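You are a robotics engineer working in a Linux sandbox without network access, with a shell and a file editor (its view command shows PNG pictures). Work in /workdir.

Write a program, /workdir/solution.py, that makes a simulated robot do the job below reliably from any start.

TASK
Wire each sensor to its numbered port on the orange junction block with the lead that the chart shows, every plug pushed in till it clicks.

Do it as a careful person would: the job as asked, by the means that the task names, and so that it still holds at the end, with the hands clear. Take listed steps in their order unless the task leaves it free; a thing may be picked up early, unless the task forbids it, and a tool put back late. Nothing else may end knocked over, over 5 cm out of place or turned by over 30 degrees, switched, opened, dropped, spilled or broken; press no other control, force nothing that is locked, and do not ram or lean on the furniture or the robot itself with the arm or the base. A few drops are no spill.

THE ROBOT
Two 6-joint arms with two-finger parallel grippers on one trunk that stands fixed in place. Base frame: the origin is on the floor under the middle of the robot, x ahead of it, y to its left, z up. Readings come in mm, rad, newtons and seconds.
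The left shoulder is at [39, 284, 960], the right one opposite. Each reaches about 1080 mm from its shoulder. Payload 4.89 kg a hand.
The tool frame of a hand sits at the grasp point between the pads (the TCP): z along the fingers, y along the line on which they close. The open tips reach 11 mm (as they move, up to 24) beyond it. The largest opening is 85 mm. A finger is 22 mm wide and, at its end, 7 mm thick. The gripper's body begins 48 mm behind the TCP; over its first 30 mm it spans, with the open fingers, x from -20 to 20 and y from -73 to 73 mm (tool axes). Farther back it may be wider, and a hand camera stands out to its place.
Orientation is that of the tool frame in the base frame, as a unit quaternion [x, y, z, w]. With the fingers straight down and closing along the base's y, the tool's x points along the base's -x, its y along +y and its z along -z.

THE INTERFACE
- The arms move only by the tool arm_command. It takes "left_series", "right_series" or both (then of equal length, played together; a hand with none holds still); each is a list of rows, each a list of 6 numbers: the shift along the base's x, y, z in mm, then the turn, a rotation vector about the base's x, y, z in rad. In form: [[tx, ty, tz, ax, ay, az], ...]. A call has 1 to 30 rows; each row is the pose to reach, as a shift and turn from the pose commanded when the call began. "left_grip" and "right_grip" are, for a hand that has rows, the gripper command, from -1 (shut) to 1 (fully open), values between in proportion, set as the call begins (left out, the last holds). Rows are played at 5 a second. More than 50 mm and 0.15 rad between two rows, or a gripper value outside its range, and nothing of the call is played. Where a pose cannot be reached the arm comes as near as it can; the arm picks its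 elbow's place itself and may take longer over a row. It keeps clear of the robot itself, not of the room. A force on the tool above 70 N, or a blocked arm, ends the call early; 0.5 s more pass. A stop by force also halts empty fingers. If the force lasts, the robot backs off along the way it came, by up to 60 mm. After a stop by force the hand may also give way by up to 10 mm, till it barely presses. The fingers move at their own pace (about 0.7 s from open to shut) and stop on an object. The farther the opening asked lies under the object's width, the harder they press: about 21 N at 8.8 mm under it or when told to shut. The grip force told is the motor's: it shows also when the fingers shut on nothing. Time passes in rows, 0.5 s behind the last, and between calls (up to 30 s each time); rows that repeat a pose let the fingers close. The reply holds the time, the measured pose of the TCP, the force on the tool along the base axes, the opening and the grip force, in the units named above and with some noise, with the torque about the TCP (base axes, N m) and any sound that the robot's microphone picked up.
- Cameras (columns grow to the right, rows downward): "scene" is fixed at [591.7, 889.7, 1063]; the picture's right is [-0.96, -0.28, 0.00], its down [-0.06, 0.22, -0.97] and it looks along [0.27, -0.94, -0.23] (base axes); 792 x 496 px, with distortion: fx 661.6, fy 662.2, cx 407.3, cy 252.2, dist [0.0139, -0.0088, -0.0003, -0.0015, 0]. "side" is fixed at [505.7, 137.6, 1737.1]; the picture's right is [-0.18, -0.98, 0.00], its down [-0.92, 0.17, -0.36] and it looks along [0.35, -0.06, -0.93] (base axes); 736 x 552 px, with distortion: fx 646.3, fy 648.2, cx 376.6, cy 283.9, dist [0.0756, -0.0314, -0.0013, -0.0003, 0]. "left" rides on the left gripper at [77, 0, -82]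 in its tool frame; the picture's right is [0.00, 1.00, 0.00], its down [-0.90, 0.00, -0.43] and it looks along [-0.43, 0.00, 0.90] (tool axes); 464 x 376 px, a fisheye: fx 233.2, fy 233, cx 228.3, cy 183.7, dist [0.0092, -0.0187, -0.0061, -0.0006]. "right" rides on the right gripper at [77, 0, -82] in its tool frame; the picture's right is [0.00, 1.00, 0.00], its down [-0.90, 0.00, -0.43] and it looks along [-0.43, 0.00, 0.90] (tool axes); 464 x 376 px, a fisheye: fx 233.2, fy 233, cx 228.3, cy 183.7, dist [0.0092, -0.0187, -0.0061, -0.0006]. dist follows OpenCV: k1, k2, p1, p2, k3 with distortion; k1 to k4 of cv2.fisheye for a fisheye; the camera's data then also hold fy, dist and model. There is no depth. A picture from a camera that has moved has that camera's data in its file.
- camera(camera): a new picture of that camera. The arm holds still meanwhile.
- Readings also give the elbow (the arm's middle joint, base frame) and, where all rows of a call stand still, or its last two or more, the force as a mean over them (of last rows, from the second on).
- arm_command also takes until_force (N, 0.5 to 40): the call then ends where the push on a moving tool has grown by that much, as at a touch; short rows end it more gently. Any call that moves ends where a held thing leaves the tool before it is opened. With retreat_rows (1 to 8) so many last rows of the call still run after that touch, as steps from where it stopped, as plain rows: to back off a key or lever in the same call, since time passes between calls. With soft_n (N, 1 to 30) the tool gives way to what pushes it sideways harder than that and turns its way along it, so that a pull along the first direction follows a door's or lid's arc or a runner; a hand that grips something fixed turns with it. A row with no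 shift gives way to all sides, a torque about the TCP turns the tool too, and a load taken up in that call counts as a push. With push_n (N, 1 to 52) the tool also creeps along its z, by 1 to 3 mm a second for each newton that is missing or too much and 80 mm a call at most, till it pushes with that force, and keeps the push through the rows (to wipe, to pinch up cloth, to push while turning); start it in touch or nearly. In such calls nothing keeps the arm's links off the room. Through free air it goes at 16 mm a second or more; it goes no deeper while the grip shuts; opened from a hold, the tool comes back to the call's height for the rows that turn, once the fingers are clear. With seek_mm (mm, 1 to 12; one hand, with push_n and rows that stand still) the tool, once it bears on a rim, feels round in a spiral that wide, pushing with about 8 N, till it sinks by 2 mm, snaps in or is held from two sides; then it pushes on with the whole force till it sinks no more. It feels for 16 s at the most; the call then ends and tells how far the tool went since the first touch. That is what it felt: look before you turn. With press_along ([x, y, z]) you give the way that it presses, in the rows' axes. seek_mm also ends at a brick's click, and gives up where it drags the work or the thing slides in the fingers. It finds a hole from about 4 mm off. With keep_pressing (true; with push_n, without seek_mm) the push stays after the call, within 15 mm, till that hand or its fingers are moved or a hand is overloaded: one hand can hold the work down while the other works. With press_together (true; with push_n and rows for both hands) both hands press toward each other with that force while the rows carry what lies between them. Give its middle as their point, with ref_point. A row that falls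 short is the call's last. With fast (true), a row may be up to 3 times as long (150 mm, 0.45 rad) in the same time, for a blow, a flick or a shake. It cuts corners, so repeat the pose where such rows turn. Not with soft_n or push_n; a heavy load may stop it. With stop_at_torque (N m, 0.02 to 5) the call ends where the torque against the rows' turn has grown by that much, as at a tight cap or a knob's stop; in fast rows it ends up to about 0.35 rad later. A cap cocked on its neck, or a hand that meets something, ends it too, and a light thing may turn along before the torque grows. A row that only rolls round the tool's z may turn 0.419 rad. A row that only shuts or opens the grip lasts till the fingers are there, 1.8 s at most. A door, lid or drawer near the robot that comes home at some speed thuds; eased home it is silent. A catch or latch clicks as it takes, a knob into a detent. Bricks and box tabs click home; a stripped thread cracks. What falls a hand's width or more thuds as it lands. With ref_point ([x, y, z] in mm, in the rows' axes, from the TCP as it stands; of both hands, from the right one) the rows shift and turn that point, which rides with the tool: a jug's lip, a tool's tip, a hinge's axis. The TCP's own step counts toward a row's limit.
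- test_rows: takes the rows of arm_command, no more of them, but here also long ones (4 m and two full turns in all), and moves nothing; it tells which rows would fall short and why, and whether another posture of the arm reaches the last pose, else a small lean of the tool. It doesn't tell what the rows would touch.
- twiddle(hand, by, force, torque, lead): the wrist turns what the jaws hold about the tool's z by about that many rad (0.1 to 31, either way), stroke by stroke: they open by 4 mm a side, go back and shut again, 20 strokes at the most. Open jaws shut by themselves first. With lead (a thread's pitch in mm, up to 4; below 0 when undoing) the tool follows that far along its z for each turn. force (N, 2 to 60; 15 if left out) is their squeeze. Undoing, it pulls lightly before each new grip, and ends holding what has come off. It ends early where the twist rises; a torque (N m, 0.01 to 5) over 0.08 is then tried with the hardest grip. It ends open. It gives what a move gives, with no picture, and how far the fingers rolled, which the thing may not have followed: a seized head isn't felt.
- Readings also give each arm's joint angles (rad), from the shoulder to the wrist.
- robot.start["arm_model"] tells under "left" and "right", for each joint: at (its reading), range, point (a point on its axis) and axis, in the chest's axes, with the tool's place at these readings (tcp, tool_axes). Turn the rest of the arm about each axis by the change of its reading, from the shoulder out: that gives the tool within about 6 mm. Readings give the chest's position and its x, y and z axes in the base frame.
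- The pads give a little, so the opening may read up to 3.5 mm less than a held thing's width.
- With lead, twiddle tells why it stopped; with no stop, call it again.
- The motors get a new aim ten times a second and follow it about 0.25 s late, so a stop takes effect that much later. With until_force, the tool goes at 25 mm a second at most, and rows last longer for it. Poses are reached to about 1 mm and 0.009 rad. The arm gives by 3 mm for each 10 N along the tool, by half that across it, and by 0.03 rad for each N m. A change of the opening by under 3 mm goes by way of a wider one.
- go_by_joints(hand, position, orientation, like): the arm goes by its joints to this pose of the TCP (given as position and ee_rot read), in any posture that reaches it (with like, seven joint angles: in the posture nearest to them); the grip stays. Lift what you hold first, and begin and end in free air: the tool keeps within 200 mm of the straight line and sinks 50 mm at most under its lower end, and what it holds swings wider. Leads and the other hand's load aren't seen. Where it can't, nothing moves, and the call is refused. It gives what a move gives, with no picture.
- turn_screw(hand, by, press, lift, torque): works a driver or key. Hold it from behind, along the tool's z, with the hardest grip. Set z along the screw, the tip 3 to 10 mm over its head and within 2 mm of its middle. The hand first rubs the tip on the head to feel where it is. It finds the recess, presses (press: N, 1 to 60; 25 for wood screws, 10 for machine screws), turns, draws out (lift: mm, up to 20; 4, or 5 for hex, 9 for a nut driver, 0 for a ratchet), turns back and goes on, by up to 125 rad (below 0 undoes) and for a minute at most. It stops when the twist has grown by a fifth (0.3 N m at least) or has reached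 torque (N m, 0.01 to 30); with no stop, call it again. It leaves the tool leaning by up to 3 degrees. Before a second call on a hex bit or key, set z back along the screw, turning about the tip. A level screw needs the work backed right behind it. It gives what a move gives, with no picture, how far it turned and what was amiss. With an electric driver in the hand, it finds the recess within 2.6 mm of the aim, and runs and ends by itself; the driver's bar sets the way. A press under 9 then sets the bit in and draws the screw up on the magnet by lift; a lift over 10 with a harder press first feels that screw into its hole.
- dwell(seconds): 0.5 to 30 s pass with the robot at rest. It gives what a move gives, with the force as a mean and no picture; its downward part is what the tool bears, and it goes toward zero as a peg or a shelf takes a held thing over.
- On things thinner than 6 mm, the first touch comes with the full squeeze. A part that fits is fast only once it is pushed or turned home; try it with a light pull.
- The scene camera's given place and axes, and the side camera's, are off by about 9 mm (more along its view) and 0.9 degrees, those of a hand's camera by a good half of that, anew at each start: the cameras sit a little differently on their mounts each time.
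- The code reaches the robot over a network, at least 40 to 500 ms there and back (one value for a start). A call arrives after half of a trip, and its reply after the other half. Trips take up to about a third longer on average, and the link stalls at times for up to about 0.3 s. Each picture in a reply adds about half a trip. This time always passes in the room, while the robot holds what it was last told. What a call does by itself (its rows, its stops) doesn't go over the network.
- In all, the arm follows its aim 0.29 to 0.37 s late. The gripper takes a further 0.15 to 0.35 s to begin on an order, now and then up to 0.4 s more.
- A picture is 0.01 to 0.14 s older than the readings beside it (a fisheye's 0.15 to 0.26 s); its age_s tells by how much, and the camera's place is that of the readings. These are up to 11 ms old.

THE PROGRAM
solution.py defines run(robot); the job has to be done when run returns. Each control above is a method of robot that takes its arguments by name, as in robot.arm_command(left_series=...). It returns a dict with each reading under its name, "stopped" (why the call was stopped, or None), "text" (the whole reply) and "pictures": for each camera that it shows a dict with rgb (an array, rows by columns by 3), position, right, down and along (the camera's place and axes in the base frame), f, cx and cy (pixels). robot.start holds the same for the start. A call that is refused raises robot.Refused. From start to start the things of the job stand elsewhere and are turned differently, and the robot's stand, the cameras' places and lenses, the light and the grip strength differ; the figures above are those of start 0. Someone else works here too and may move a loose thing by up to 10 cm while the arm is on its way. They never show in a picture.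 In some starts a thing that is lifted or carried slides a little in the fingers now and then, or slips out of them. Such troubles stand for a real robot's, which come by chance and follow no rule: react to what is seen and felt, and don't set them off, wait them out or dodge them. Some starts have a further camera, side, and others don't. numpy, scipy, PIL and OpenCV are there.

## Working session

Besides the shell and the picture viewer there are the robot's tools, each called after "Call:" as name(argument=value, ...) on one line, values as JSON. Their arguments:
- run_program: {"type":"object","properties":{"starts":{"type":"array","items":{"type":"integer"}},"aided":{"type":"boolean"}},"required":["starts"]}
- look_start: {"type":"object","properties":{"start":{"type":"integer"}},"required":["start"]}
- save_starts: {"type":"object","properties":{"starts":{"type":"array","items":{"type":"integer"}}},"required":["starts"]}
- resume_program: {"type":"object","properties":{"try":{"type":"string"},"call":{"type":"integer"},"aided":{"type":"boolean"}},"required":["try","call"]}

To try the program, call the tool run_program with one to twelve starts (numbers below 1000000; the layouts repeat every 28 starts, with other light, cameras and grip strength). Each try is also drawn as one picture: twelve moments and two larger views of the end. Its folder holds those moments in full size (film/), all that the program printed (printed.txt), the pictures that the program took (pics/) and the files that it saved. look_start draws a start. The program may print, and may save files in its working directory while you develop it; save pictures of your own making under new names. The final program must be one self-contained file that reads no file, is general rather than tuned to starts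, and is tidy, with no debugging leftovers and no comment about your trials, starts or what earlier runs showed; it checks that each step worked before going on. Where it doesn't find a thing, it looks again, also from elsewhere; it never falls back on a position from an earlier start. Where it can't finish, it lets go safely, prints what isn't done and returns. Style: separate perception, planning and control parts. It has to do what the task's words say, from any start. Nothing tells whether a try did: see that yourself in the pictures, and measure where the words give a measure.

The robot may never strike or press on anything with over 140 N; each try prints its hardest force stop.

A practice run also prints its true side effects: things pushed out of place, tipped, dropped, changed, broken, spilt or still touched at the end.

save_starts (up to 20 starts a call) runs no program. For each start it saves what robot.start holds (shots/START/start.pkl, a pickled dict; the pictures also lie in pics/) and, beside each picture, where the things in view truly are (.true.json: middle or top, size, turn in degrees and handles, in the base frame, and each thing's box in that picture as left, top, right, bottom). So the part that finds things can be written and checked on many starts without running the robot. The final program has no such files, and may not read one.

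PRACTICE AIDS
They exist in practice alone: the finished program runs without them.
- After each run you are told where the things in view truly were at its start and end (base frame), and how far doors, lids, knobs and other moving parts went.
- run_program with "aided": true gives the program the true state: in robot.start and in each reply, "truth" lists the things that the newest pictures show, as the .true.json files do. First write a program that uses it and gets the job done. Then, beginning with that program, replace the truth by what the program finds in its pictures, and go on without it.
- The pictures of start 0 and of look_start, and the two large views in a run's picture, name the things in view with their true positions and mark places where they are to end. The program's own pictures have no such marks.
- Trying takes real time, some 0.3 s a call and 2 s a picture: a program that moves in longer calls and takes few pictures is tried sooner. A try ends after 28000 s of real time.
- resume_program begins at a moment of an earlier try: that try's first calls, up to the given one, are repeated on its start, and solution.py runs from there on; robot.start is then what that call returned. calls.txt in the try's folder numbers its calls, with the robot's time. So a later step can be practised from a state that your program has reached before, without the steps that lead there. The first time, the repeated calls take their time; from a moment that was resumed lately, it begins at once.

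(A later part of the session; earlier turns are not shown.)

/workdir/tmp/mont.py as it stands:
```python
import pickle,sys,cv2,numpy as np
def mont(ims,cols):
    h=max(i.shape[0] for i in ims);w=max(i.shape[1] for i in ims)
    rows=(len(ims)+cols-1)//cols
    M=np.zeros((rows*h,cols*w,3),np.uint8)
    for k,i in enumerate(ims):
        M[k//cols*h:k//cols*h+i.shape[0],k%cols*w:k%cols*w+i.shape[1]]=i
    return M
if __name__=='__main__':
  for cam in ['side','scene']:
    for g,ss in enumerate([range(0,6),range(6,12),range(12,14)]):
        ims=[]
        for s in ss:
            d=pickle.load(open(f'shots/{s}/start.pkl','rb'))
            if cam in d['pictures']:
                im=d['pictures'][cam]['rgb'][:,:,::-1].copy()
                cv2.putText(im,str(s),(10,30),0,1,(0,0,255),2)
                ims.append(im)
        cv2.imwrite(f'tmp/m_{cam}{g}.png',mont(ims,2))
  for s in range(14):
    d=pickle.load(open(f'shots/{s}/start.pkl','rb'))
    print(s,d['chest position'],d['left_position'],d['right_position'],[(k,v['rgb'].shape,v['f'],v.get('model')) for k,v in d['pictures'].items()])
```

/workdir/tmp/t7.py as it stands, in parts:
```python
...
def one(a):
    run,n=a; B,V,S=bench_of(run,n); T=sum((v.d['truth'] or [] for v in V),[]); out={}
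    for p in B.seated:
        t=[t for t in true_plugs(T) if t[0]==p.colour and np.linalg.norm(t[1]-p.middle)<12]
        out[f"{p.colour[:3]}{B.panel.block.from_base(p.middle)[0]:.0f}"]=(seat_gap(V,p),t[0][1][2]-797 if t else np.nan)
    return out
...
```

```bash
cd /workdir && cat src/10_view.py src/12_panel.py src/14_chart.py
```

```text
# ======================================================================================
# Perception
# ======================================================================================

# Middle and half width of each colour's hue, in degrees.
HUES = {"red": (0, 11), "orange": (23, 13), "yellow": (52, 15), "green": (130, 45),
        "blue": (218, 26), "purple": (280, 34)}


def hue_and_saturation(rgb):
    hsv = cv2.cvtColor(np.asarray(rgb, np.float32).reshape(-1, 1, 3), cv2.COLOR_RGB2HSV)
    return hsv[:, 0, 0].reshape(np.shape(rgb)[:-1]), hsv[:, 0, 1].reshape(np.shape(rgb)[:-1])


def hue_distance(hue, colour):
    middle, half_width = HUES[colour]
    return np.abs((hue - middle + 180) % 360 - 180) / half_width


def colour_name(rgb):
    """The name of one colour, given relative to white."""
    hue, saturation = hue_and_saturation(rgb)
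    if saturation > 0.35 and np.ptp(rgb) > 0.13:
        return min(HUES, key=lambda colour: hue_distance(hue, colour))
    return "black" if max(rgb) < 0.4 else "grey"


class View:
    """A picture of a hand camera. `mount` is that camera's offset from its given place and axes."""

    def __init__(self, picture, mount, hands):
        self.mount = mount
        left, _, right = np.linalg.svd(np.column_stack([picture[k] for k in ("right", "down", "along")]))
        self.given = Pose(np.array(picture["position"], float), left @ right)
        self.focal = np.array([picture["f"], picture["fy"]])
        self.middle = np.array([picture["cx"], picture["cy"]])
        self.distortion = np.append(np.array(picture["dist"])[3::-1], 1.0)
        self.clear = self._clear_mask(picture["rgb"].shape[:2], hands)
        self.rgb = self._balanced(np.asarray(picture["rgb"], np.float32))
        self._maps = {}

    @property
    def pose(self):
        return Pose(self.given.to_base(self.mount[:3]), self.given.axes @ turn(self.mount[3:]))

    def project(self, points):
        local = self.pose.from_base(points)
        off_axis = np.hypot(local[..., 0], local[..., 1]) + 1e-9
        angle = np.minimum(np.arctan2(off_axis, local[..., 2]), 1.35)
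        radius = angle * np.polyval(self.distortion, angle * angle)
        return local[..., :2] * (radius / off_axis)[..., None] * self.focal + self.middle

    def rays(self, pixels):
        flat = (np.asarray(pixels, float) - self.middle) / self.focal
        radius = angle = np.linalg.norm(flat, axis=-1, keepdims=True) + 1e-9
        for _ in range(8):
            angle = radius / np.polyval(self.distortion, angle * angle)
        return np.concatenate([flat * np.sin(angle) / radius, np.cos(angle)], axis=-1) @ self.pose.axes.T

    def at_height(self, pixels, height):
        rays, place = self.rays(pixels), self.pose.place
        return place + rays * ((height - place[2]) / np.minimum(rays[..., 2], -0.05))[..., None]

    def sample(self, image, points):
        """The image's values where the points appear; zero outside the picture."""
        pixels = self.project(points).astype(np.float32)
        grid = pixels.reshape(-1, pixels.shape[-2] if pixels.ndim > 1 else 1, 2)
        return cv2.remap(image, grid, None, cv2.INTER_LINEAR).reshape(pixels.shape[:-1] + image.shape[2:])

    def shows(self, points):
        return self.sample(self.clear, points) > 0.5

    def colour_map(self, colour):
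        """How much each pixel has of a colour, from 0 to 1."""
        if colour not in self._maps:
            value, chroma = self.rgb.max(axis=2), np.ptp(self.rgb, axis=2)
            strength = chroma / (value + 0.3)
            if colour in HUES:
                strength *= ramp(hue_distance(hue_and_saturation(self.rgb)[0], colour), 1.25, 0.8)
                amount = ramp(strength / np.maximum(cv2.dilate(strength, np.ones((9, 9))), 0.33), 0.2, 0.75)
            else:
                around = cv2.blur(cv2.dilate(np.minimum(value, 1.0), np.ones((31, 31))), (31, 31))
                amount = ramp(value / (around + 0.05), 0.56, 0.2) * ramp(strength, 0.26, 0.13)
            self._maps[colour] = amount.astype(np.float32)
        return self._maps[colour]

    def blobs(self, colour, smallest):
        """The pixels of each patch of a colour."""
        mask = self.colour_map(colour) * self.clear > 0.6
        labels, count = ndimage.label(ndimage.binary_closing(mask, np.ones((1, 9))))
        sizes = np.bincount(labels.ravel())
        return [np.argwhere(labels == i)[:, ::-1] for i in range(1, count + 1) if sizes[i] >= smallest]

    def _clear_mask(self, shape, hands):
        """One where the picture shows the room, zero on the hands and outside the lens's circle."""
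        rows, columns = np.indices(shape)
        radius = np.hypot(columns - self.middle[0], rows - self.middle[1]) / self.focal[0]
        mask = (radius < 1.06).astype(np.float32)
        for pose, opening in hands:
            for box in hand_boxes(opening):
                corners = pose.to_base(box.corners())
                outline = (corners[:, None] + corners[None]).reshape(-1, 3) / 2
                outline = outline[unit(self.pose.from_base(outline))[:, 2] > 0.25]
                if len(outline) > 2 and box.distance(pose.from_base(self.given.place)) > 25:
                    cv2.fillConvexPoly(mask, cv2.convexHull(np.rint(self.project(outline)).astype(np.int32)), 0)
        return cv2.erode(mask, np.ones((5, 5)))

    def _balanced(self, rgb):
        """Colours relative to the pale table and floor that fill most of each picture."""
        pixels = rgb[self.clear > 0]
        value = pixels.max(axis=1)
        pale = (value > np.percentile(value, 40)) & (np.ptp(pixels, axis=1) < 0.3 * value)
        return rgb / (np.median(pixels[pale] if pale.any() else pixels, axis=0) + 1e-3)


def triangulate(sightings):
    """The point nearest to the rays of (view, pixel) pairs."""
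    matrix, vector = np.zeros((3, 3)), np.zeros(3)
    for view, pixel in sightings:
        ray = view.rays(pixel)
        across = np.eye(3) - np.outer(ray, ray)
        matrix += across
        vector += across @ view.pose.place
    return np.linalg.lstsq(matrix, vector, rcond=None)[0]


def plane_grid(pose, xs, ys):
    """Points of a pose's x-y plane, as rows along x."""
    return pose.place + np.asarray(xs)[None, :, None] * pose.axes[:, 0] + np.asarray(ys)[:, None, None] * pose.axes[:, 1]


def peaks(score, spacing, lowest):
    """Rows and columns of a score's local maxima, the best first."""
    found = np.argwhere((score == ndimage.maximum_filter(score, spacing)) & (score > lowest))
    return found[np.argsort(-score[tuple(found.T)])]


# ---- The junction block and the sensors ----------------------------------------------
# The block's frame lies on its top: x runs along the ports to the reader's right, y away from the reader.

def find_block(views):
    """The rough pose of the long orange block, from two views or more."""
    sightings, directions = [], []
    for view in views:
        bars = []
        for pixels in view.blobs("orange", 300):
            flat = view.at_height(pixels, view.pose.place[2] - 300)
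            middle, (width, height), degrees = cv2.minAreaRect(flat[:, :2].astype(np.float32))
            if 2.2 < max(width, height) / (min(width, height) + 1) < 7:
                heading = np.radians(degrees if width > height else degrees + 90)
                bars.append((len(pixels), view.project(np.append(middle, flat[0, 2])), turn(heading * UP) @ AHEAD))
        if bars:
            _, pixel, direction = max(bars, key=lambda bar: bar[0])
            sightings.append((view, pixel))
            directions.append(direction * -np.sign(direction[1]))
    if len(sightings) < 2:
        raise Trouble("the junction block is not in view")
    middle = triangulate(sightings)
    if max(np.linalg.norm(view.project(middle) - pixel) for view, pixel in sightings) > 15:
        raise Trouble("the views disagree on the junction block")
    return Pose(middle + UP * SOCKET_HEIGHT / 4, frame(UP, np.mean(directions, axis=0)))


def find_ports(views, block):
    """Rough places of the block's ports, from the white labels in front of them."""
    grid, rows = plane_grid(block, np.arange(-170.0, 171), np.arange(-70.0, 71)), []
    for view in views:
        orange = view.sample(view.colour_map("orange"), grid) > 0.5
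        patches, count = ndimage.label(ndimage.binary_opening(ndimage.binary_fill_holes(orange) & ~orange, np.ones((14, 14))))
        value = view.sample(view.rgb.min(axis=2), grid)
        labels = [grid[patches == i].mean(axis=0) for i in range(1, count + 1)
                  if (patches == i).sum() < 600 and np.median(value[patches == i]) > 0.45]
        labels.sort(key=lambda label: label @ block.axes[:, 0])
        rows.append([view.project(label + LABEL_TO_PORT * block.axes[:, 1]) for label in labels])
    count = max(map(len, rows))
    whole = [(view, row) for view, row in zip(views, rows) if len(row) == count]
    if count < 2 or len(whole) < 2:
        raise Trouble("the block's ports are not in view")
    ports = np.array([triangulate([(view, row[i]) for view, row in whole]) for i in range(count)])
    if np.ptp(ports[:, 2]) > 15 or abs(ports[:, 2].mean() - block.place[2]) > 30:
        raise Trouble("the views disagree on the ports")
    return ports


def ring_points(radii, count):
    angles = np.arange(count) * 2 * np.pi / count
    return np.asarray(radii)[:, None, None] * np.stack([np.cos(angles), np.sin(angles), 0 * angles], axis=-1)


def socket_pixel(view, place, search):
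    """The pixel of the round socket near a place, or None if the view does not show it well."""
    sight = place - view.pose.place
    if angle_between(sight, -UP) > 0.95 or not view.shows(place):
        return None
    rings = ring_points(np.arange(2.0, 8.1, 0.75), 20)
    for step, steps in ((1.0, search), (0.3, 3), (0.08, 3)):
        offsets = np.arange(-steps, steps + 1) * step
        centres = plane_grid(Pose(place, np.eye(3)), offsets, offsets).reshape(-1, 3)
        colours = np.minimum(view.sample(view.rgb, centres[:, None, None] + rings), 0.9)
        unround = (colours.var(axis=2).mean(axis=(1, 2)) + 0.002) / (colours.var(axis=(1, 2)).mean(axis=1) + 0.002)
        place = centres[np.argmin(unround)]
    return view.project(place) if unround.min() < 0.3 and view.shows(place + 1.3 * rings).all() else None


def is_capped(views, port):
    """A black cap covers about three times the area of an open port's hole."""
    span = np.arange(-15.0, 16)
    grid = plane_grid(Pose(port, np.eye(3)), span, span)
    areas = [view.sample(view.colour_map("black"), grid).sum() for view in views if view.shows(grid).all()]
    return len(areas) > 0 and np.median(areas) > 80


def find_sensors(views, block):
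    """Rough places of the sockets that stand in line with the ports, beyond the block's ends."""
    xs, ys = np.arange(-420.0, 421), np.arange(-25.0, 26)
    grid, scores = plane_grid(block, xs, ys), []
    for view in views:
        value = cv2.GaussianBlur(view.sample(view.rgb.max(axis=2), grid), (0, 0), 1.0)
        ring = np.min([ndimage.shift(value, offset[:2], order=1) for offset in ring_points([7.0], 8)[0]], axis=0)
        usable = view.shows(grid) & (unit(view.pose.place - grid)[..., 2] > 0.6)
        scores.append(np.ma.array((ring - value) / (ring + value + 0.1), mask=~ndimage.binary_erosion(usable, iterations=8)))
    scores = np.ma.stack(scores)
    score = np.ma.median(scores, axis=0).filled(0.0) * (scores.count(axis=0) > 1) * (np.abs(xs) > BLOCK_LENGTH / 2)
    return [grid[row, column] for row, column in peaks(score, 41, 0.36)]


def calibrate(views, mounts, places, search):
    """Fit the cameras' mounts (in place) and the sockets' places to all the views of those sockets."""
    seen = [(view, i, socket_pixel(view, place, search)) for view in views for i, place in enumerate(places)]
    seen = [(view, i, pixel) for view, i, pixel in seen if pixel is not None]
    if np.bincount([i for _, i, _ in seen], minlength=len(places)).min() < 2:
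        raise Trouble("a socket is not seen from two places")
    groups = [(view, [i for v, i, _ in seen if v is view], np.array([p for v, _, p in seen if v is view]))
              for view in views]
    mount_spread = np.tile([3.5, 3.5, 3.5, 0.006, 0.006, 0.006], len(mounts))

    def misses(values):
        for mount, part in zip(mounts, values[:len(mount_spread)].reshape(-1, 6)):
            mount[:] = part
        points = values[len(mount_spread):].reshape(-1, 3)
        pixels = [(view.project(points[index]) - found).ravel() / 0.2 for view, index, found in groups if index]
        return np.concatenate(pixels + [values[:len(mount_spread)] / mount_spread])

    fit = least_squares(misses, np.concatenate([*mounts, np.ravel(places)]), loss="soft_l1", f_scale=1.5, x_scale="jac")
    if np.median(np.abs(misses(fit.x))) > 2.5:
        raise Trouble("the views disagree on the sockets")
    DEBUG("calib", len(seen), np.median(np.abs(fit.fun)) * .2, np.abs(fit.fun).max() * .2)  # DEV
    return fit.x[len(mount_spread):].reshape(-1, 3)


def row_pose(ports):
    return Pose(np.mean(ports, axis=0), frame(UP, ports[-1] - ports[0]))


def best_views(views, points, count):
    """The views that show all the points, the nearest and steepest first."""
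    middle = points.reshape(-1, 3).mean(axis=0)
    showing = [view for view in views if view.shows(points).all()]
    if not showing:
        raise Trouble("a part of the panel is not in view")
    return sorted(showing, key=lambda view: np.sum((view.pose.place - middle) ** 2) / (view.pose.place - middle)[2])[:count]


def glyph(ink):
    """The biggest mark of an ink picture, centred and scaled so that two marks can be correlated."""
    labels, count = ndimage.label(ink > 0.5 * ink.max())
    if count == 0:
        raise Trouble("a number cannot be read")
    ink = ink * ndimage.binary_dilation(labels == np.argmax(np.bincount(labels.ravel())[1:]) + 1, iterations=4)
    indices = np.indices(ink.shape)
    middle = (indices * ink).sum(axis=(1, 2)) / ink.sum()
    spread = np.sqrt(((indices - middle[:, None, None]) ** 2 * ink).sum(axis=(1, 2)) / ink.sum())
    places = middle[:, None, None] + np.mgrid[-2.2:2.2:28j, -2.4:2.4:20j] * spread[:, None, None]
    mark = ndimage.gaussian_filter(ndimage.map_coordinates(ink, places, order=1), 0.8)
    return unit((mark - ndimage.gaussian_filter(mark, 4.0)).ravel())


def port_number(views, port, block):
    """The glyph on the label in front of a port."""
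    span = np.arange(-8.0, 8.01, 0.25)
    grid = plane_grid(Pose(port, block.axes), span, -span - LABEL_TO_PORT)
    value = np.mean([view.sample(view.rgb[..., 0], grid) for view in best_views(views, grid, 2)], axis=0)
    return glyph(ramp(value, 0.85 * np.percentile(value, 75), value.min()))


def sensor_colour(views, socket, block):
    """The colour of the housing round a sensor's socket."""
    grid = plane_grid(Pose(socket, block.axes), [-10.0, -8.0, 8.0, 10.0], np.arange(-20.0, -8.0))
    return colour_name(np.median([view.sample(view.rgb, grid) for view in best_views(views, grid, 5)], axis=(0, 1, 2)))


@dataclass
class Panel:
    block: Pose
    ports: np.ndarray
    numbers: list
    sensors: dict
    caps: np.ndarray

    @property
    def table_height(self):
        return self.block.place[2] - SOCKET_HEIGHT

    @property
    def rightward(self):
        return self.block.axes[:, 0]

    @property
    def away(self):
        return self.block.axes[:, 1]

    @property
    def sockets(self):
        return np.vstack([self.ports, *self.sensors.values()])


def measure_panel(views, mounts, rough_ports):
    """Measure every socket, and calibrate the cameras on them."""
    capped = np.array([is_capped(views, port) for port in rough_ports])
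    ports = calibrate(views, mounts, rough_ports[~capped], search=13)
    ports = calibrate(views, mounts, ports, search=6)
    sockets = calibrate(views, mounts, [*ports, *find_sensors(views, row_pose(ports))], search=3)
    ports, sensors = sockets[:len(ports)], sockets[len(ports):]
    caps = rough_ports[capped] + np.mean(ports - rough_ports[~capped], axis=0)
    block = Pose(np.mean([*ports, *caps], axis=0), row_pose(ports).axes)
    return Panel(block, ports, [port_number(views, port, block) for port in ports],
                 {sensor_colour(views, socket, block): socket for socket in sensors}, caps)


# ---- The chart -----------------------------------------------------------------------
# Each row has a swatch in the sensor's colour, a line in the lead's, and an orange field with the port's number.

@dataclass
class Wire:
    colour: str
    sockets: list


@dataclass
class Chart:
    board: Box
    wires: list


def find_number_fields(views):
    """The middles of the chart's orange number fields, from the bottom up."""
    def fields(view):
        hulls = [cv2.moments(cv2.convexHull(pixels.astype(np.int32))) for pixels in view.blobs("orange", 100)]
        return [(np.array([hull["m10"], hull["m01"]]) / hull["m00"], hull["m00"]) for hull in hulls if hull["m00"]]

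    first, second = views
    places = []
    for (a, area), (b, _) in product(fields(first), fields(second)):
        place = triangulate([(first, a), (second, b)])
        size = np.sqrt(area) * np.linalg.norm(place - first.pose.place) / first.focal[0]
        if np.linalg.norm(first.project(place) - a) < 2 and 25 < size < 55:
            places.append(place)
    columns = [[p for p in places if np.linalg.norm(np.cross(p - a, unit(b - a))) < 6]
               for a, b in product(places, places) if b[2] - a[2] > 20]
    return np.array(sorted(max(columns, key=len, default=[]), key=lambda place: place[2]))


def chart_pose(views, places):
    """The frame of the chart's face at its column of number fields, swung about it till both views agree."""
    upward = unit(places[-1] - places[0])
    rightward = unit(np.cross(upward, UP))
    axes = np.column_stack([rightward, upward, np.cross(rightward, upward)])

    def agreement(pose):
        grid = plane_grid(pose, np.arange(-360.0, 30, 2), np.arange(-110.0, 110, 2))
        shown = views[0].shows(grid) & views[1].shows(grid)
        a, b = (cv2.GaussianBlur(view.sample(view.rgb.min(axis=2), grid), (0, 0), 1.5)[shown] for view in views)
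        return unit(a - a.mean()) @ unit(b - b.mean())

    return max((Pose(places.mean(axis=0), turn(swing * UP) @ axes) for swing in np.arange(-0.2, 0.2, 0.008)), key=agreement)


def read_row(views, row):
    """The sensor's colour, the lead's colour and the number's glyph of the row with its number field at a pose."""
    def picture(xs, ys):
        grid = plane_grid(row, xs, ys)
        weights = np.array([view.shows(grid) / np.linalg.norm(grid - view.pose.place, axis=-1) ** 12 for view in views])
        if not weights.any(axis=0).all():
            raise Trouble("a part of the chart is hidden")
        shares = weights / weights.sum(axis=0)
        return sum(view.sample(view.rgb, grid) * share[..., None] for view, share in zip(views, shares))

    strip = picture(-np.arange(35.0, 280), np.arange(-13.0, 14))
    strip /= np.median(strip[-6:], axis=(0, 1))
    paleness = strip.min(axis=2)
    line = np.argmin(ndimage.uniform_filter1d(paleness[:, :40].mean(axis=1), 5))
    swatches, count = ndimage.label(ndimage.binary_erosion(paleness[3:-3].max(axis=0) < 0.85, iterations=5))
    if count == 0:
        raise Trouble("a row of the chart has no sensor")
    number = picture(np.arange(-16.0, 16, 0.5), -np.arange(-15.5, 15.6, 0.5))[..., 2]
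    number -= np.minimum(number[:, :4], number[:, -4:]).mean(axis=1, keepdims=True)
    return (colour_name(np.median(strip[4:-4, swatches == count], axis=(0, 1))),
            colour_name(np.median(strip[line, :40], axis=0)),
            glyph(ramp(number, 0.1, number.max())))


def read_chart(views, panel):
    """Which sockets each lead has to join, and where the chart stands."""
    places = find_number_fields(views)
    if len(places) != len(panel.sensors):
        raise Trouble(f"{len(places)} rows are seen on the chart, and {len(panel.sensors)} sensors")
    face = chart_pose(views, places)
    sensors, leads, numbers = zip(*(read_row(views, Pose(place, face.axes)) for place in places))
    if set(sensors) != set(panel.sensors) or len(set(leads)) != len(leads):
        raise Trouble(f"the chart's colours do not match the sensors: {sensors}, {leads}")
    likeness = np.array(numbers) @ np.array(panel.numbers).T
    DEBUG(sensors, leads, likeness.max(1), np.sort(likeness, 1)[:, -2], likeness.argmax(1))  # DEV
    rows, ports = linear_sum_assignment(-likeness)
    if len(rows) < len(places) or likeness[rows, ports].min() < 0.55:
        raise Trouble("the chart's numbers do not match the open ports")
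    wires = [Wire(leads[row], [panel.sensors[sensors[row]], panel.ports[port]]) for row, port in zip(rows, ports)]
    return Chart(Box(Pose(face.to_base(CHART_MIDDLE), face.axes), CHART_HALF_SIZE), wires)
```

```bash
cd /workdir && cat dev/build.sh dev/ed.py dev/mk.py dev/sum.py dev/lg.py; ls; ls tries 2>/dev/null | tail -30
```

```text
#!/bin/sh
# dev build (with logging) or, with "final", the clean one
cd /workdir
if [ "$1" = final ]; then cat src/*.py | grep -v '# DEV$' > solution.py; else cat src/*.py dev/debug.py $1 > solution.py; fi
python3 -c "import solution"
def sub(f,a,b,n=1):
    s=open(f).read()
    assert s.count(a)>=1,(f,'missing',a[:60])
    assert n==0 or s.count(a)==n,(f,'count',s.count(a),a[:60])
    open(f,'w').write(s.replace(a,b))
def between(f,a,b,new):
    s=open(f).read(); i=s.index(a); j=s.index(b,i+1) if b else len(s)
    open(f,'w').write(s[:i]+new+s[j:])
# usage: mk.py RUN n 'code' : builds a solution.py that restores the bench of survey n and runs the code (for resume_program)
exec(open('/workdir/dev/load.py').read())
import base64
run,n,code=sys.argv[1],int(sys.argv[2]),sys.argv[3]
B,V,S=bench_of(run,n); B.trace_cables(V)
S['cables']=[p.cable for p in B.plugs]; S['rises']=[seat_rise(V,p) for p in B.seated]
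open('/workdir/tmp/extra.py','w').write(f'''

def run(robot):
    import base64
    S = pickle.loads(base64.b64decode({base64.b64encode(pickle.dumps(S))!r})); b, ports, sens, caps = S['panel']
    job = Job(robot); DEBUG_START(job); arms = job.arms; job.mounts = S['mounts']
    B = job.bench = Bench(Panel(Pose(*b), ports, [], sens, caps), Chart(Box(Pose(*S['board']), CHART_HALF_SIZE), [Wire(*w) for w in S['wires']]), [Plug(*p) for p in S['seated']], [Plug(*p) for p in S['loose']])
    for p, c in zip(B.plugs, S['cables']): p.cable = c
    for p, c in zip(B.seated, S['rises']): p.rise = c
    def seat(colour, x): B.seated.append(seated_plug(colour, min(B.panel.sockets, key=lambda s: abs(B.panel.block.from_base(s)[0] - x))))
    def steps(k):
        for _ in range(k):
            job.survey(); s = next_step(B, arms.kinematics, job.efforts)
            if s is None: return
            DEBUG_STEP(job, s); job.do(s)
    {code}
    DEBUG_LOOK(job)
''')
os.system('sh /workdir/dev/build.sh tmp/extra.py')
import sys,glob,re
# usage: sum.py run-prefix : one line per step
for run in sorted(glob.glob(f'/workdir/runs/{sys.argv[1]}*'),key=lambda r:int(r.split('start')[-1])):
    print('==',run.split('/')[-1]); line=''
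    for l in open(run+'/log.txt'):
        m=re.match(r'\[(\d+) \d+s\] (.*)',re.sub(r' +',' ',l.rstrip()))
        if not m: continue
        n,t=m[1],m[2]
        if t.startswith('STEP'):
            if line: print(line)
            w=t.split(); line=f"{n} {w[1][0]} {w[2]} {w[3]} "+re.sub(r'.* (IN|DOWN|FLIP|AGAIN) (-?\d*) ?cost (\S+) at (\d+) open \d+ pitch (\d+) yaw (\d+).*',r'\2 c\3@\4 p\5 y\6',t)
        elif t.startswith('TUG'): line+=f" TUG{n}"+re.sub(r'\.\d+','',re.findall(r'\[[^\]]*\]',t)[0]).replace('[ ','[').replace(' ',',')+('short' if 'short' in t else '')
        elif t.startswith('heard'): line+=' ok' if t=='heard snap' else f' {t[6:].upper()}{n}'
        elif t.startswith('PRINT'): line+=f" <{n} {t[6:].replace('Trying again: the ','')[:42]}>"
        elif t.startswith('grip') and 'NUDGE' in t: line+=' nudge'
        elif 'MOVED' in t: line+=' moved'
        elif t.startswith('seek'): line+=' seek'
        elif t.startswith('lay '): line+=' '+t.split()[1][3:-4]
        elif t.startswith('NOTE'): line+=' '+t[5:]
        elif t.startswith('real'): line+=' '+t
    print(line)
import sys,glob,re
# usage: lg.py run from to [width]
run=sorted(glob.glob(f'/workdir/runs/{sys.argv[1]}*'))[0]; a,b=int(sys.argv[2]),int(sys.argv[3]); w=int(sys.argv[4]) if len(sys.argv)>4 else 130
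for l in open(run+'/log.txt'):
    m=re.match(r'\[(\d+) ',l)
    if m and a<=int(m[1])<=b: print(re.sub(r' +',' ',l.rstrip())[:w])
print('pics',[int(f[-7:-4]) for f in sorted(glob.glob(run+'/v*.pkl')) if a<=int(f[-7:-4])<=b])
dev
pics
runs
shots
solution.py
src
start0
tmp
```

```bash
cd /workdir && cat dev/debug.py dev/load.py dev/sp.py; cat tmp/t6.py
```

```text
# ---- development aids ----
import pickle, time as _time
_S = dict(n=0, truth=None, calls=0, job=None, t0=_time.time())
_print = print
def DEBUG(*a):
    j = _S['job']
    with open('log.txt', 'a') as f:
        _print(f"[{_S['calls']} {j.arms.readings['clock'] if j else 0:.0f}s]", *[np.round(x, 2) if isinstance(x, (float, np.ndarray, np.floating)) else x for x in a], file=f)
def print(*a):
    DEBUG('PRINT', *a); _print(*a)
class _Spy:
    def __init__(s, robot, job): s._r = robot; s._j = job
    def __getattr__(s, k):
        v = getattr(s._r, k)
        if k in ('start', 'Refused'): return v
        def f(**kw):
            _S['calls'] += 1
            r = v(**kw)
            if k == 'camera':
                _S['truth'] = r.get('truth'); pic = dict(r['pictures'][kw['camera']]); pic.pop('rgb')
                pickle.dump(dict(side=kw['camera'], pic=pic, truth=r.get('truth'), readings={a: b for a, b in s._j.arms.readings.items() if a not in ('pictures', 'truth', 'text')}), open(f"v{_S['calls']:03d}.pkl", 'wb'))
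                _S.setdefault('pics', []).append(_S['calls']); _S.setdefault('truths', []).append(r.get('truth') or [])
            elif r.get('heard'): DEBUG('heard', r['heard'])
            return r
        return f
def true_plugs(T):
    out = []
    for t in T or []:
        if 'plug' in t['name']:
            col = t['name'].split()[0]; c = np.array(t['centre']); a = None
            for L in T:
                if L['name'] == col + ' lead':
                    cs = np.array(L['corners']); d = np.abs(np.linalg.norm(cs - c, axis=1) - 27.5)
                    if d.min() < 1.5: a = unit(c - cs[np.argmin(d)])
            out.append((col, c, a, t))
    return out
def _err(plug, T=None):
    T = [t for t in true_plugs(T or _S['truth']) if t[0] == plug.colour]
    if not T: return ''
    _, c, a, t = min(T, key=lambda t: np.linalg.norm(t[1] - plug.middle))
    return f"err {(plug.middle - c).round(1)} tilt {np.degrees(angle_between(plug.axis, -UP)):.0f}/{t['tilt']}" + (f" ang {np.degrees(angle_between(a, plug.axis)):.0f}" if a is not None else '')
def _where(job, p):
    l = job.bench.panel.block.from_base(p.middle)
    return f"{p.colour[:3]}({l[0]:.0f},{l[1]:.0f},{l[2] + 33:.0f};{np.degrees(np.arctan2(p.axis[1], p.axis[0])):.0f}){p.likeness:.2f}"
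def DEBUG_START(job):
    _S['job'] = job; job.arms.robot = _Spy(job.arms.robot, job)
def DEBUG_SURVEY(job):
    T = sum(_S['truths'][-len(job.views):], []); o = []
    for p in job.bench.loose:
        d = [np.linalg.norm(t[1] - p.middle) for t in true_plugs(T) if t[0] == p.colour]
        o.append(_where(job, p) + (f'!{min(d):.0f}' if d and min(d) > 3 else ''))
    DEBUG('survey', len(job.views), *o)
    b = job.bench; pl = lambda L: [(p.colour, p.middle, p.axis, p.likeness) for p in L]; P = b.panel
    pickle.dump(dict(mounts=job.mounts, pics=_S['pics'][-len(job.views):], seated=pl(b.seated), loose=pl(b.loose),
        panel=((P.block.place, P.block.axes), P.ports, P.sensors, P.caps), board=(b.chart.board.pose.place, b.chart.board.pose.axes),
        wires=[(w.colour, w.sockets) for w in b.chart.wires], efforts={k: (v.steps, v.failures) for k, v in job.efforts.items()}), open(f"s{_S['calls']:03d}.pkl", 'wb'))
def DEBUG_PLUG(job, tag, p): DEBUG(tag, _where(job, p), _err(p))
def _grip(g): return f"cost {g.cost:.1f} at {g.from_tip:.0f} open {g.opening:.0f} pitch {np.degrees(angle_between(g.held.axis, UP)):.0f} yaw {np.degrees(angle_between(g.held.to_base(g.way[-1]).axis, g.plug.axis)):.0f} roll {np.degrees(g.way[-1].axes[2, 1]):.0f}" + ' NUDGE' * (len(g.way) == 3)
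def DEBUG_STEP(job, s):
    DEBUG('STEP', s.grip.side, _where(job, s.plug), s.action.upper(), '' if s.socket is None else int(round(job.bench.panel.block.from_base(s.socket)[0])), _grip(s.grip))
def DEBUG_GRIP(job, g): DEBUG('grip', _grip(g))
def DEBUG_THERE(p, shares):
    if len(shares) < 2 or np.median(shares) < 0.8: DEBUG('THERE', p.colour, p.middle.round(), np.array(shares))
def DEBUG_HELD(job, side, held, seen):
    P = job.arms.pose(side)
    DEBUG(f"held {seen.likeness:.2f} dtip", P.axes @ (seen.tip - held.tip), f"dang {np.degrees(angle_between(held.axis, seen.axis)):.1f}", 'prior', _err(held.to_base(P)), 'seen', _err(seen.to_base(P)), 'F', job.arms.force(side))
    pickle.dump(dict(mounts=job.mounts, pics=_S['pics'][-2:], side=side, held=(held.colour, held.middle, held.axis)), open(f"h{_S['calls']:03d}.pkl", 'wb'))
def DEBUG_LOOK(job): [job.view(s) for s in SIDES]
def DEBUG_END(job): DEBUG('real', round(_time.time() - _S['t0']), 'cpu', round(_time.process_time()))
import glob,pickle,sys,json,time
sys.path.insert(0,'/workdir/tmp'); sys.path.insert(0,'/workdir/dev')
def DEBUG(*a): print(*[np.round(x,2) if isinstance(x,(float,np.ndarray,np.floating)) else x for x in a])
for _f in sorted(glob.glob('/workdir/src/*.py')): exec(compile(open(_f).read(),_f,'exec'))
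from mont import mont
np.set_printoptions(precision=2,suppress=True,linewidth=200)
def hands_of(r): return [(Pose(np.array(r[s+'_position']),Rotation.from_quat(r[s+'_ee_rot']).as_matrix()),r[s+'_finger_gap']) for s in SIDES]
def load(run,mounts=None):
    D=pickle.load(open(run+'/data.pkl','rb')); mounts=mounts or {s:np.zeros(6) for s in SIDES}
    V={}
    for d in D: V.setdefault(d['tag'],[]).append(View(d['pic'],mounts[d['side']],hands_of(d['readings'])))
    return V,mounts,D
RUNS=sorted(glob.glob('/workdir/runs/00[56]_start*'),key=lambda r:int(r.split('start')[-1]))
def u8(a): return np.clip(a*200,0,255).astype(np.uint8)[...,::-1].copy() if a.ndim==3 else cv2.cvtColor(np.clip(a*255,0,255).astype(np.uint8),cv2.COLOR_GRAY2BGR)

import os
def rdir(run):
    return run if os.path.isdir(run) else sorted(glob.glob(f'/workdir/runs/{run}*'))[0]
def pic_path(run,n):
    run=rdir(run)
    vs=sorted(int(os.path.basename(f)[1:-4]) for f in glob.glob(run+'/v*.pkl'))
    ps=sorted((f for f in glob.glob(run+'/pics/*.png') if not os.path.basename(f).startswith('000') and ('left' in os.path.basename(f) or 'right' in os.path.basename(f))),key=lambda f:int(os.path.basename(f).split('_')[0]))
    return ps[len(ps)-len(vs)+vs.index(n)]
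def raw(run,n):
    d=pickle.load(open(f'{rdir(run)}/v{n:03d}.pkl','rb')); d['pic']['rgb']=cv2.imread(pic_path(run,n))[...,::-1]; return d
def view_of(run,n,mounts):
    d=raw(run,n); v=View(d['pic'],mounts[d['side']],[(p,round(g)) for p,g in hands_of(d['readings'])]); v.d=d; return v
def bench_of(run,n):
    run=rdir(run)
    n=max(k for k in (int(os.path.basename(f)[1:-4]) for f in glob.glob(run+'/s[0-9]*.pkl')) if k<=n)
    S=pickle.load(open(f'{run}/s{n:03d}.pkl','rb')); b,ports,sens,caps=S['panel']
    B=Bench(Panel(Pose(*b),ports,[],sens,caps),Chart(Box(Pose(*S['board']),CHART_HALF_SIZE),[Wire(*w) for w in S['wires']]),[Plug(*p) for p in S['seated']],[Plug(*p) for p in S['loose']])
    return B,[view_of(run,k,S['mounts']) for k in S['pics']],S
def true_plugs(T):
    out = []
    for t in T or []:
        if 'plug' in t['name']:
            col = t['name'].split()[0]; c = np.array(t['centre']); a = None
            for L in T:
                if L['name'] == col + ' lead':
                    cs = np.array(L['corners']); d = np.abs(np.linalg.norm(cs - c, axis=1) - 27.5)
                    if d.min() < 1.5: a = unit(c - cs[np.argmin(d)])
            out.append((col, c, a, t))
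    return out
# usage: sp.py run scale cols callnumbers...   -> tmp/a.png
exec(open('/workdir/dev/load.py').read())
run,scale,cols=sys.argv[1],float(sys.argv[2]),int(sys.argv[3]); ims=[]
for a in sys.argv[4:]:
    f=sorted(glob.glob(rdir(run)+f'/film/{int(a[1:]):02d}_*'))[0] if a[0]=='f' else pic_path(run,int(a))
    im=cv2.imread(f); im=cv2.resize(im,None,fx=scale,fy=scale,interpolation=cv2.INTER_CUBIC if scale>=1 else cv2.INTER_AREA)
    cv2.putText(im,a,(5,18),0,0.6,(0,0,255),2); ims.append(im)
cv2.imwrite('/workdir/tmp/a.png',mont(ims,cols))
__name__='x'
exec(open('/workdir/dev/cloud.py').read())
def DEBUG_THERE(p,s): pass
st=pickle.load(open('/workdir/shots/0/start.pkl','rb')); K={s:Kinematics(s,st) for s in SIDES}
def g2(g): return f"{g.side} {g.plug.colour} {B.panel.block.from_base(g.plug.point(g.from_tip)).round()} cost {g.cost:.1f} at {g.from_tip:.0f} open {g.opening:.0f} pitch {np.degrees(angle_between(g.held.axis, UP)):.0f} yaw {np.degrees(angle_between(g.held.to_base(g.way[-1]).axis, g.plug.axis)):.0f} way {len(g.way)}"
ims=[]
for a in sys.argv[1:]:
    run,n=a.split(':'); B,V,S=bench_of(run,int(n)); B.trace_cables(V)
    t=time.time(); s=next_step(B,K,defaultdict(Effort))
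    print(a,{k[:3]:round(float(v),1) for k,v in lead_costs(B).items()})
    if s is None: print('   none'); ims.append(draw(B,a)); continue
    g=s.grip; t1=time.time()-t; t=time.time(); L=B.loose; B.loose=[p for p in L if p is not s.plug]; arm=K[g.side]; extra=[]
    if s.action==PLUG_IN: way=carrying_way(g.held,g.way[-1],s.socket,plugging_heading(g.held,seated_plug(g.held.colour,s.socket),B,arm),B,arm)
    elif s.action==FLIP: way=flipping_way(s.plug,g.from_tip,g.held,g.way[-1],B)
    else:
        goal=laying_pose(g.held,g,g.way[-1],s.socket,B,K); way=laying_way(g.held,g,g.way[-1],goal,B,arm) if goal else []
        extra=list(g.held.to_base(goal).point(np.arange(0,55.,3))) if goal else []
    print('  ',s.action,g2(g),round(t1,1),round(time.time()-t,1),'unreach',sum(not arm.reaches(p) for p in way)); B.loose=L
    ims.append(draw(B,a,marks=[g.held.to_base(p).point(g.from_tip if s.action!=PLUG_IN else 0.) for p in way]+extra))
cv2.imwrite('/workdir/tmp/a.png',mont(ims,3))
```

```bash
cd /workdir && python3 dev/sum.py 016 | grep -v "p45 y[06] ok$"; cat dev/cloud.py
```

```text
== 016_start0
30 r blu(-47,73,0;100)0.75 PLUG 240 c2.2@33 p55 y6 ok
135 r blu(240,0,50;-180)0.00 FLIP  c2.4@255 p126 y0
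175 l bla(-181,156,0;-83)0.68 PLUG 175 c2.3@33 p45 y0 nudge ok
235 l bla(-128,77,0;96)0.74 PLUG -100 c1.2@33 p55 y0 ok
451 l gre(155,66,0;-94)0.69 PLUG 20 c5.2@33 p45 y11 TUG467[0.,-1,-1.,] TUG469[0.,0,-1] TUG471[0,0,-2] (-40,145,0;-50) TUG474[-0,-0,-1.,] TUG476[-0,-0,-1] TUG480[-0,-2,-1] <481 left hand was held up.> THUD482
501 l gre(88,68,0;-133)0.61 LAY 20 c5.1@175 p89 y0 (-60,145,0;-70)
538 l gre(-67,117,0;-126)0.68 PLUG 20 c4.2@33 p45 y23 ok
592 r pur(143,173,0;101)0.71 PLUG 305 c1.5@33 p45 y17 ok
645 r pur(85,218,0;77)0.65 PLUG -20 c1.5@33 p45 y17 ok real 1854 cpu 134 <701 Not wired: []>
== 016_start2
83 r blu(-47,120,0;101)0.72 PLUG 100 c1.3@29 p55 y0 (80,100,0;70) <117 blue plug sits badly in the fingers.>
144 r blu(-69,111,0;95)0.74 PLUG 100 c1.5@33 p45 y0 nudge <155 fingers met something beside the blue plug>
182 l blu(-68,105,0;92)0.73 LAY 100 c1.5@33 p89 y0 nudge (40,100,7;71)
272 r blu(240,0,50;-180)0.00 FLIP  c1.6@255 p89 y0 TUG292[1,0,0]
322 l bla(-216,137,0;-77)0.63 PLUG 175 c1.9@33 p45 y0 nudge ok
430 l yel(4,148,0;-62)0.61 PLUG -240 c2.3@38 p45 y11 ok
701 r pur(72,202,0;77)0.61 PLUG -20 c0.0@33 p45 y0 ok real 1984 cpu 168 <754 Not wired: []>
== 016_start4
86 l blu(-75,127,0;83)0.66 PLUG 100 c1.0@33 p45 y11 ok
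139 r blu(240,-0,50;-180)0.00 FLIP  c2.4@255 p126 y0
454 l gre(157,70,0;-94)0.63 PLUG 20 c4.7@33 p45 y6 TUG465[-0,0,0.,] <465 lead has slipped out of the left hand.>
488 r gre(146,55,0;-103)0.52 LAY 20 c2.7@39 p106 y0 (120,115,7;-70) TUG498[0,0,0] <498 lead has slipped out of the right hand.>
522 r gre(156,50,0;-106)0.49 LAY 20 c3.2@33 p89 y0 nudge <530 fingers met something beside the green plu>
552 r gre(152,53,0;-107)0.56 LAY 20 c3.2@39 p106 y0 (120,115,7;-70)
641 r pur(150,171,0;94)0.71 PLUG 305 c1.0@33 p45 y11 ok
694 r pur(113,223,0;73)0.68 PLUG -20 c1.0@33 p45 y11 ok real 1960 cpu 187 <750 Not wired: []>
== 016_start7
137 r blu(240,0,50;-180)0.00 FLIP  c2.4@255 p126 y0
388 r gre(251,134,0;102)0.77 PLUG -174 c1.5@33 p45 y0 nudge <398 fingers met something beside the green plu>
531 r pur(69,167,0;87)0.68 PLUG 305 c0.0@33 p45 y0 TUG541[0,-0,-0] <541 lead has slipped out of the right hand.>
618 r pur(63,208,0;76)0.66 PLUG -20 c0.0@33 p45 y0 ok real 1679 cpu 130 <669 Not wired: []>
== 016_start8
148 r blu(240,-0,51;-180)0.00 FLIP  c2.0@255 p106 y0 TUG170[1,0,0.,] TUG183[0,0,-2.,]
209 l bla(-164,149,1;-102)0.48 LAY 175 c3.0@71 p89 y0 (-220,175,10;-70)
302 r bla(-146,97,0;165)0.77 LAY -100 c6.9@215 p89 y0 (20,115,0;91) TUG320[0,0,-0]
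353 r bla(175,-0,50;-180)0.00 LAY -100 c7.6@287 p89 y0 <360 fingers stopped 0.1 mm apart at the black >
383 r bla(175,-0,50;-180)0.00 LAY -100 c8.8@327 p89 y0 <390 fingers stopped 0.0 mm apart at the black > THUD412
414 r bla(175,-0,50;-180)0.00 LAY -100 c8.8@327 p89 y0 <421 fingers stopped 0.2 mm apart at the black >
439 r bla(377,32,0;-141)0.58 LAY -100 c4.4@17 p126 y6 (20,100,11;73) TUG465[-0,-1,-1.,] TUG475[1,-1,-2]
497 l bla(22,16,40;-134)0.64 PLUG -100 c3.3@33 p45 y23 seek ok
551 r gre(270,107,0;88)0.70 PLUG -176 c3.5@29 p45 y0 nudge ok
612 r gre(187,147,0;-88)0.66 PLUG 20 c2.9@38 p45 y23 ok
666 r yel(245,120,0;-38)0.65 PLUG -241 c1.1@33 p55 y0 ok
732 r yel(98,40,14;-62)0.47 PLUG -60 c5.6@29 p55 y26 <741 fingers met something beside the yellow pl>
768 r yel(-241,0,51;-180)0.00 LAY -60 c3.7@111 p72 y0 (60,115,0;-70)
861 r pur(206,171,0;112)0.75 PLUG 305 c2.0@33 p45 y23 ok
914 r pur(126,219,0;73)0.73 PLUG -20 c0.0@33 p45 y0 ok real 2859 cpu 334 <969 Not wired: []>
== 016_start10
30 l blu(-76,64,0;90)0.65 LAY 241 c3.0@33 p89 y0 (-0,115,0;50)
118 r blu(-49,139,0;87)0.69 PLUG 101 c3.2@33 p45 y11 ok
170 r blu(241,-0,51;-180)0.00 FLIP  c3.3@255 p106 y0 TUG179[-1,1,-1] TUG182[-1.,1,-0] TUG188[-0,0,0]
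211 r blu(101,-0,51;-180)0.00 PRESS  c0.0@33 p45 y0 TUG223[1,0,2]
260 r blu(241,-0,51;-180)0.00 FLIP  c4.7@255 p126 y0 TUG268[-1,1.,0] TUG271[-1,1,-0] TUG277[-2,2,-4] TUG285[-0,-0,-0] TUG290[0,4,-3] POP291 TUG294[0,0,-3] TUG297[-0,-2.,-5] TUG299[-0,-0,-6] TUG302[-0,-1,-7] TUG304[-0,-0,-6] TUG307[-0,-1,-8] POP309 THUD322
385 r blu(190,-94,0;-152)0.78 PLUG 101 c4.3@29 p55 y0 <391 blue plug is not where it was.>
417 r blu(241,-0,51;-180)0.00 LAY 101 c6.7@191 p106 y15 (140,70,0;110)
461 r blu(272,-25,16;135)0.67 PLUG 101 c3.8@33 p45 y33 <470 fingers stopped 18.6 mm apart at the blue > TUG473[0,0,0]short
501 r blu(270,-30,17;131)0.70 PLUG 101 c3.8@33 p45 y33 TUG512[-2,-0,0] TUG514[-4,-1,1] TUG516[-3,0.,-0] (80,115,0;50) TUG518[-4,-0,1] TUG520[-3,-0,0] TUG522[-3,-1,0] <523 right hand was held up.>
543 r blu(266,-36,16;124)0.77 LAY 101 c3.7@127 p89 y0 (120,100,6;-90)
585 r blu(89,117,0;107)0.75 PLUG 101 c2.7@33 p64 y11 ok
692 l bla(-137,69,0;92)0.73 PLUG -100 c2.8@33 p55 y0 ok
850 r gre(233,139,0;97)0.70 PLUG -175 c1.9@29 p45 y0 nudge ok
910 l gre(167,65,0;-95)0.62 PLUG 20 c6.5@38 p45 y11 ok
1016 r pur(121,204,0;78)0.68 PLUG -20 c0.5@33 p45 y6 ok real 2698 cpu 341 <1073 Not wired: []>
== 016_start11
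137 r blu(240,0,51;-180)0.00 FLIP  c3.3@279 p89 y0
291 l yel(-73,176,0;-100)0.66 PLUG -241 c0.0@33 p45 y0 TUG301[0,-0,0] <301 lead has slipped out of the left hand.>
427 r gre(279,142,0;75)0.69 PLUG -175 c1.5@33 p45 y0 nudge ok
595 r pur(150,239,0;66)0.63 PLUG -19 c4.3@38 p55 y0 nudge ok real 1649 cpu 119 <651 Not wired: []>
== 016_start12
148 r blu(239,-0,50;-180)0.00 FLIP  c2.4@255 p126 y0
193 l bla(-176,127,0;-123)0.49 LAY 175 c4.6@135 p126 y0 (-300,70,0;-30)
336 l yel(-240,-0,50;-180)0.00 FLIP  c2.0@239 p106 y0 TUG355[1,0,0]
385 l bla(-297,63,0;-35)0.54 PLUG 175 c2.8@33 p45 y0 nudge <396 fingers met something beside the black plu>
533 r gre(266,126,0;66)0.70 PLUG -175 c1.9@33 p45 y0 nudge ok
702 r pur(132,226,0;70)0.63 PLUG -20 c0.0@33 p45 y0 ok real 1979 cpu 189 <758 Not wired: []>
== 016_start13
133 r blu(241,-0,50;-180)0.00 FLIP  c2.4@255 p126 y0
281 r bla(175,0,50;-180)0.00 PRESS  c0.0@33 p45 y0
474 r bla(175,0,50;-180)0.00 PRESS  c0.0@33 p45 y0
664 r bla(175,0,50;-180)0.00 PRESS  c0.0@33 p45 y0 real 1791 cpu 135 <695 Not wired: []>
# usage: cloud.py run:n ...  -> tmp/a.png: top and front views of the traced cables
exec(open('/workdir/dev/load.py').read())
COL=dict(black=(0,0,0),yellow=(0,190,220),green=(0,150,0),blue=(255,60,0),purple=(180,0,160))
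def draw(B,title='',k=float(os.environ.get('K',0.45)),marks=()):
    top=np.full((int(530*k),int(1100*k),3),255,np.uint8); fr=np.full((int(220*k),int(1100*k),3),235,np.uint8)
    def P(p):
        l=B.panel.block.from_base(p); return (int((l[0]+520)*k),int((330-l[1])*k)),(int((l[0]+520)*k),int((175-l[2])*k))
    for s in B.panel.sockets:
        a,b=P(s); cv2.circle(top,a,4,(0,120,255),1); cv2.circle(fr,b,3,(0,120,255),1)
    for q in B.plugs:
        for p in q.cable:
            a,b=P(p); cv2.circle(top,a,1,COL[q.colour],-1); cv2.circle(fr,b,1,COL[q.colour],-1)
    for p in marks:
        a,b=P(p); cv2.circle(top,a,2,(0,0,255),1); cv2.circle(fr,b,2,(0,0,255),1)
    for p in B.loose+B.seated:
        (a,b),(c,d)=P(p.tip),P(p.point(55.0)); cv2.line(top,a,c,COL[p.colour],4); cv2.line(fr,b,d,COL[p.colour],4); cv2.circle(top,a,3,(128,128,128),-1)
    im=np.vstack([top,fr]); cv2.putText(im,title,(5,18),0,0.6,(0,0,255),2); return im
if __name__=='__main__':
    ims=[]
    for a in sys.argv[1:]:
        run,n=a.split(':'); B,V,S=bench_of(run,int(n)); t=time.time()
        B.trace_cables(V); ims.append(draw(B,a))
    cv2.imwrite('/workdir/tmp/a.png',mont(ims,min(3,len(ims))))
```

```bash
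cd /workdir && cat tmp/t7.py; sed -i 's/seat_gap/seat_rise/g' tmp/t7.py; ls runs/016_start8* | head -20; tail -5 runs/016_start8*/printed.txt
```

```text
exec(open('/workdir/dev/load.py').read())
from multiprocessing import Pool
def one(a):
    run,n=a; B,V,S=bench_of(run,n); T=sum((v.d['truth'] or [] for v in V),[]); out={}
    for p in B.seated:
        t=[t for t in true_plugs(T) if t[0]==p.colour and np.linalg.norm(t[1]-p.middle)<12]
        out[f"{p.colour[:3]}{B.panel.block.from_base(p.middle)[0]:.0f}"]=(seat_gap(V,p),t[0][1][2]-797 if t else np.nan)
    return out
for run in sys.argv[1:]:
    ns=sorted(int(os.path.basename(f)[1:-4]) for f in glob.glob(rdir(run)+'/s[0-9]*.pkl'))
    with Pool(4) as P: R=P.map(one,[(run,n) for n in ns])
    print('==',run)
    for k in R[-1]: print(f'{k:8s}',' '.join(f"{r[k][0]:.1f}"+(f"({r[k][1]:.0f})" if r[k][1]>0 else '') for r in R if k in r))
calls.txt
film
film.png
h057.pkl
h114.pkl
h269.pkl
h518.pkl
h578.pkl
h636.pkl
h693.pkl
h828.pkl
h883.pkl
h938.pkl
log.txt
pics
printed.txt
s033.pkl
s091.pkl
s148.pkl
s209.pkl
Trying again: the fingers stopped 0.1 mm apart at the black lead.
Trying again: the fingers stopped 0.0 mm apart at the black lead.
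Trying again: the fingers stopped 0.2 mm apart at the black lead.
Trying again: the fingers met something beside the yellow plug.
Not wired: []
```

```bash
cd /workdir && nproc && time python3 tmp/t7.py 016_start8 016_start13 016_start10 016_start12 2>&1 | cut -c1-200
```

```text
2
== 016_start8
blu240   0.5 0.5 0.2 0.5 0.8 0.8 0.5 0.5 0.5 0.8 0.8 0.5 1.0 1.0 1.2 0.5 0.2 0.5 0.5
blu100   2.0 2.0 2.0 1.8 1.8 1.8 2.0 1.8 2.5 2.5 2.5 2.2 1.5 2.0 2.0 2.0 2.5 2.0
bla175   1.0 1.5 2.5(1) 1.5(1) 2.0(1) 2.0(1) 1.2(1) 1.5(1) 1.8(1) 2.5(1) 3.5(1) 1.8(1) 3.0(1) 3.0(1) 2.8(1)
bla-100  6.8(2) 6.8(2) 6.2(2) 6.5(2) 5.5(2) 6.2(2) 7.0(2) 6.8(2) 6.2(2)
gre-176  0.0 0.5 0.2 0.0 0.2 0.0 0.2 0.5
gre20    2.0 2.0 1.8 1.8 2.0 2.2 2.5
yel-241  1.5 1.5 0.8 0.5 1.0 1.2
yel-60   0.5 0.2 0.5
pur305   1.0 0.2
pur-20   1.0
== 016_start13
blu241   2.5 2.5 2.2 2.0 2.5 2.0 2.0 2.0 1.8 1.8 1.8 2.0 2.0 2.0
blu100   4.2 4.0 3.2 4.8 4.2 3.8 4.0 3.8 4.0 3.5 4.2 4.2 4.2
bla175   0.0 5.2 0.5 0.8 2.0 10.8 9.2 10.8 7.5 11.2 8.8
bla-100  5.8 5.8 5.5 6.2 5.0 6.8 6.2 7.5 4.5 5.2
yel-241  0.5 0.5 1.0 0.5 0.8 0.8 0.2 0.0
yel-60   2.0 2.2 2.2 2.8 3.0 2.5 2.2
gre-176  0.8 0.8 1.0 0.8 0.8 1.0
gre20    3.8 3.2 4.2 3.8
pur305   1.0 0.8 1.0
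pur-20   3.5 3.0
== 016_start10
blu241   2.5 2.2 2.5 2.8 2.0 2.2 3.0 2.2 2.2 2.5 2.8 2.8 2.8 2.5 2.2 2.5 2.5 2.2 2.5
blu101   2.2 5.0(1) 3.2 3.0 3.5 2.5 2.2 3.0 2.5 2.2 2.8 2.2
bla176   3.5 3.2 3.2 3.0 4.5 4.8 5.8 5.2
bla-100  3.2 3.8 3.5 4.0 5.8 4.8 3.8
yel-241  0.8 0.2 0.2 0.5 0.5 0.2
yel-60   1.8 1.8 2.2 2.5 2.0
gre-175  0.5 0.0 0.5 0.0
gre20    2.5 2.5 2.8
pur306   1.0 1.0
pur-20   1.8
== 016_start12
blu239   2.0 1.2 2.2 1.8 1.5 1.5 1.8 1.2 1.5 1.8 1.5 1.0 1.8 1.5
blu100   3.0 2.8 3.2 3.2 2.5 2.8 3.0 3.0 4.0 3.8 3.0 4.2 3.8
yel-240  1.8 1.5 1.5 1.2 1.5 1.5 1.5 1.5 1.5 1.5
yel-60   2.0 2.0 2.5 2.0 2.8 2.0 2.8 3.8 2.2
bla175   4.5 3.8 4.5 4.0 4.8 3.0
bla-100  7.2 8.0 7.8 6.8 6.0
gre-175  1.8 1.8 1.5 1.2
gre20    2.5 2.8 3.2
pur304   0.5 0.2
pur-20   3.2
real	0m32.625s
user	0m59.861s
sys	0m1.725s
```

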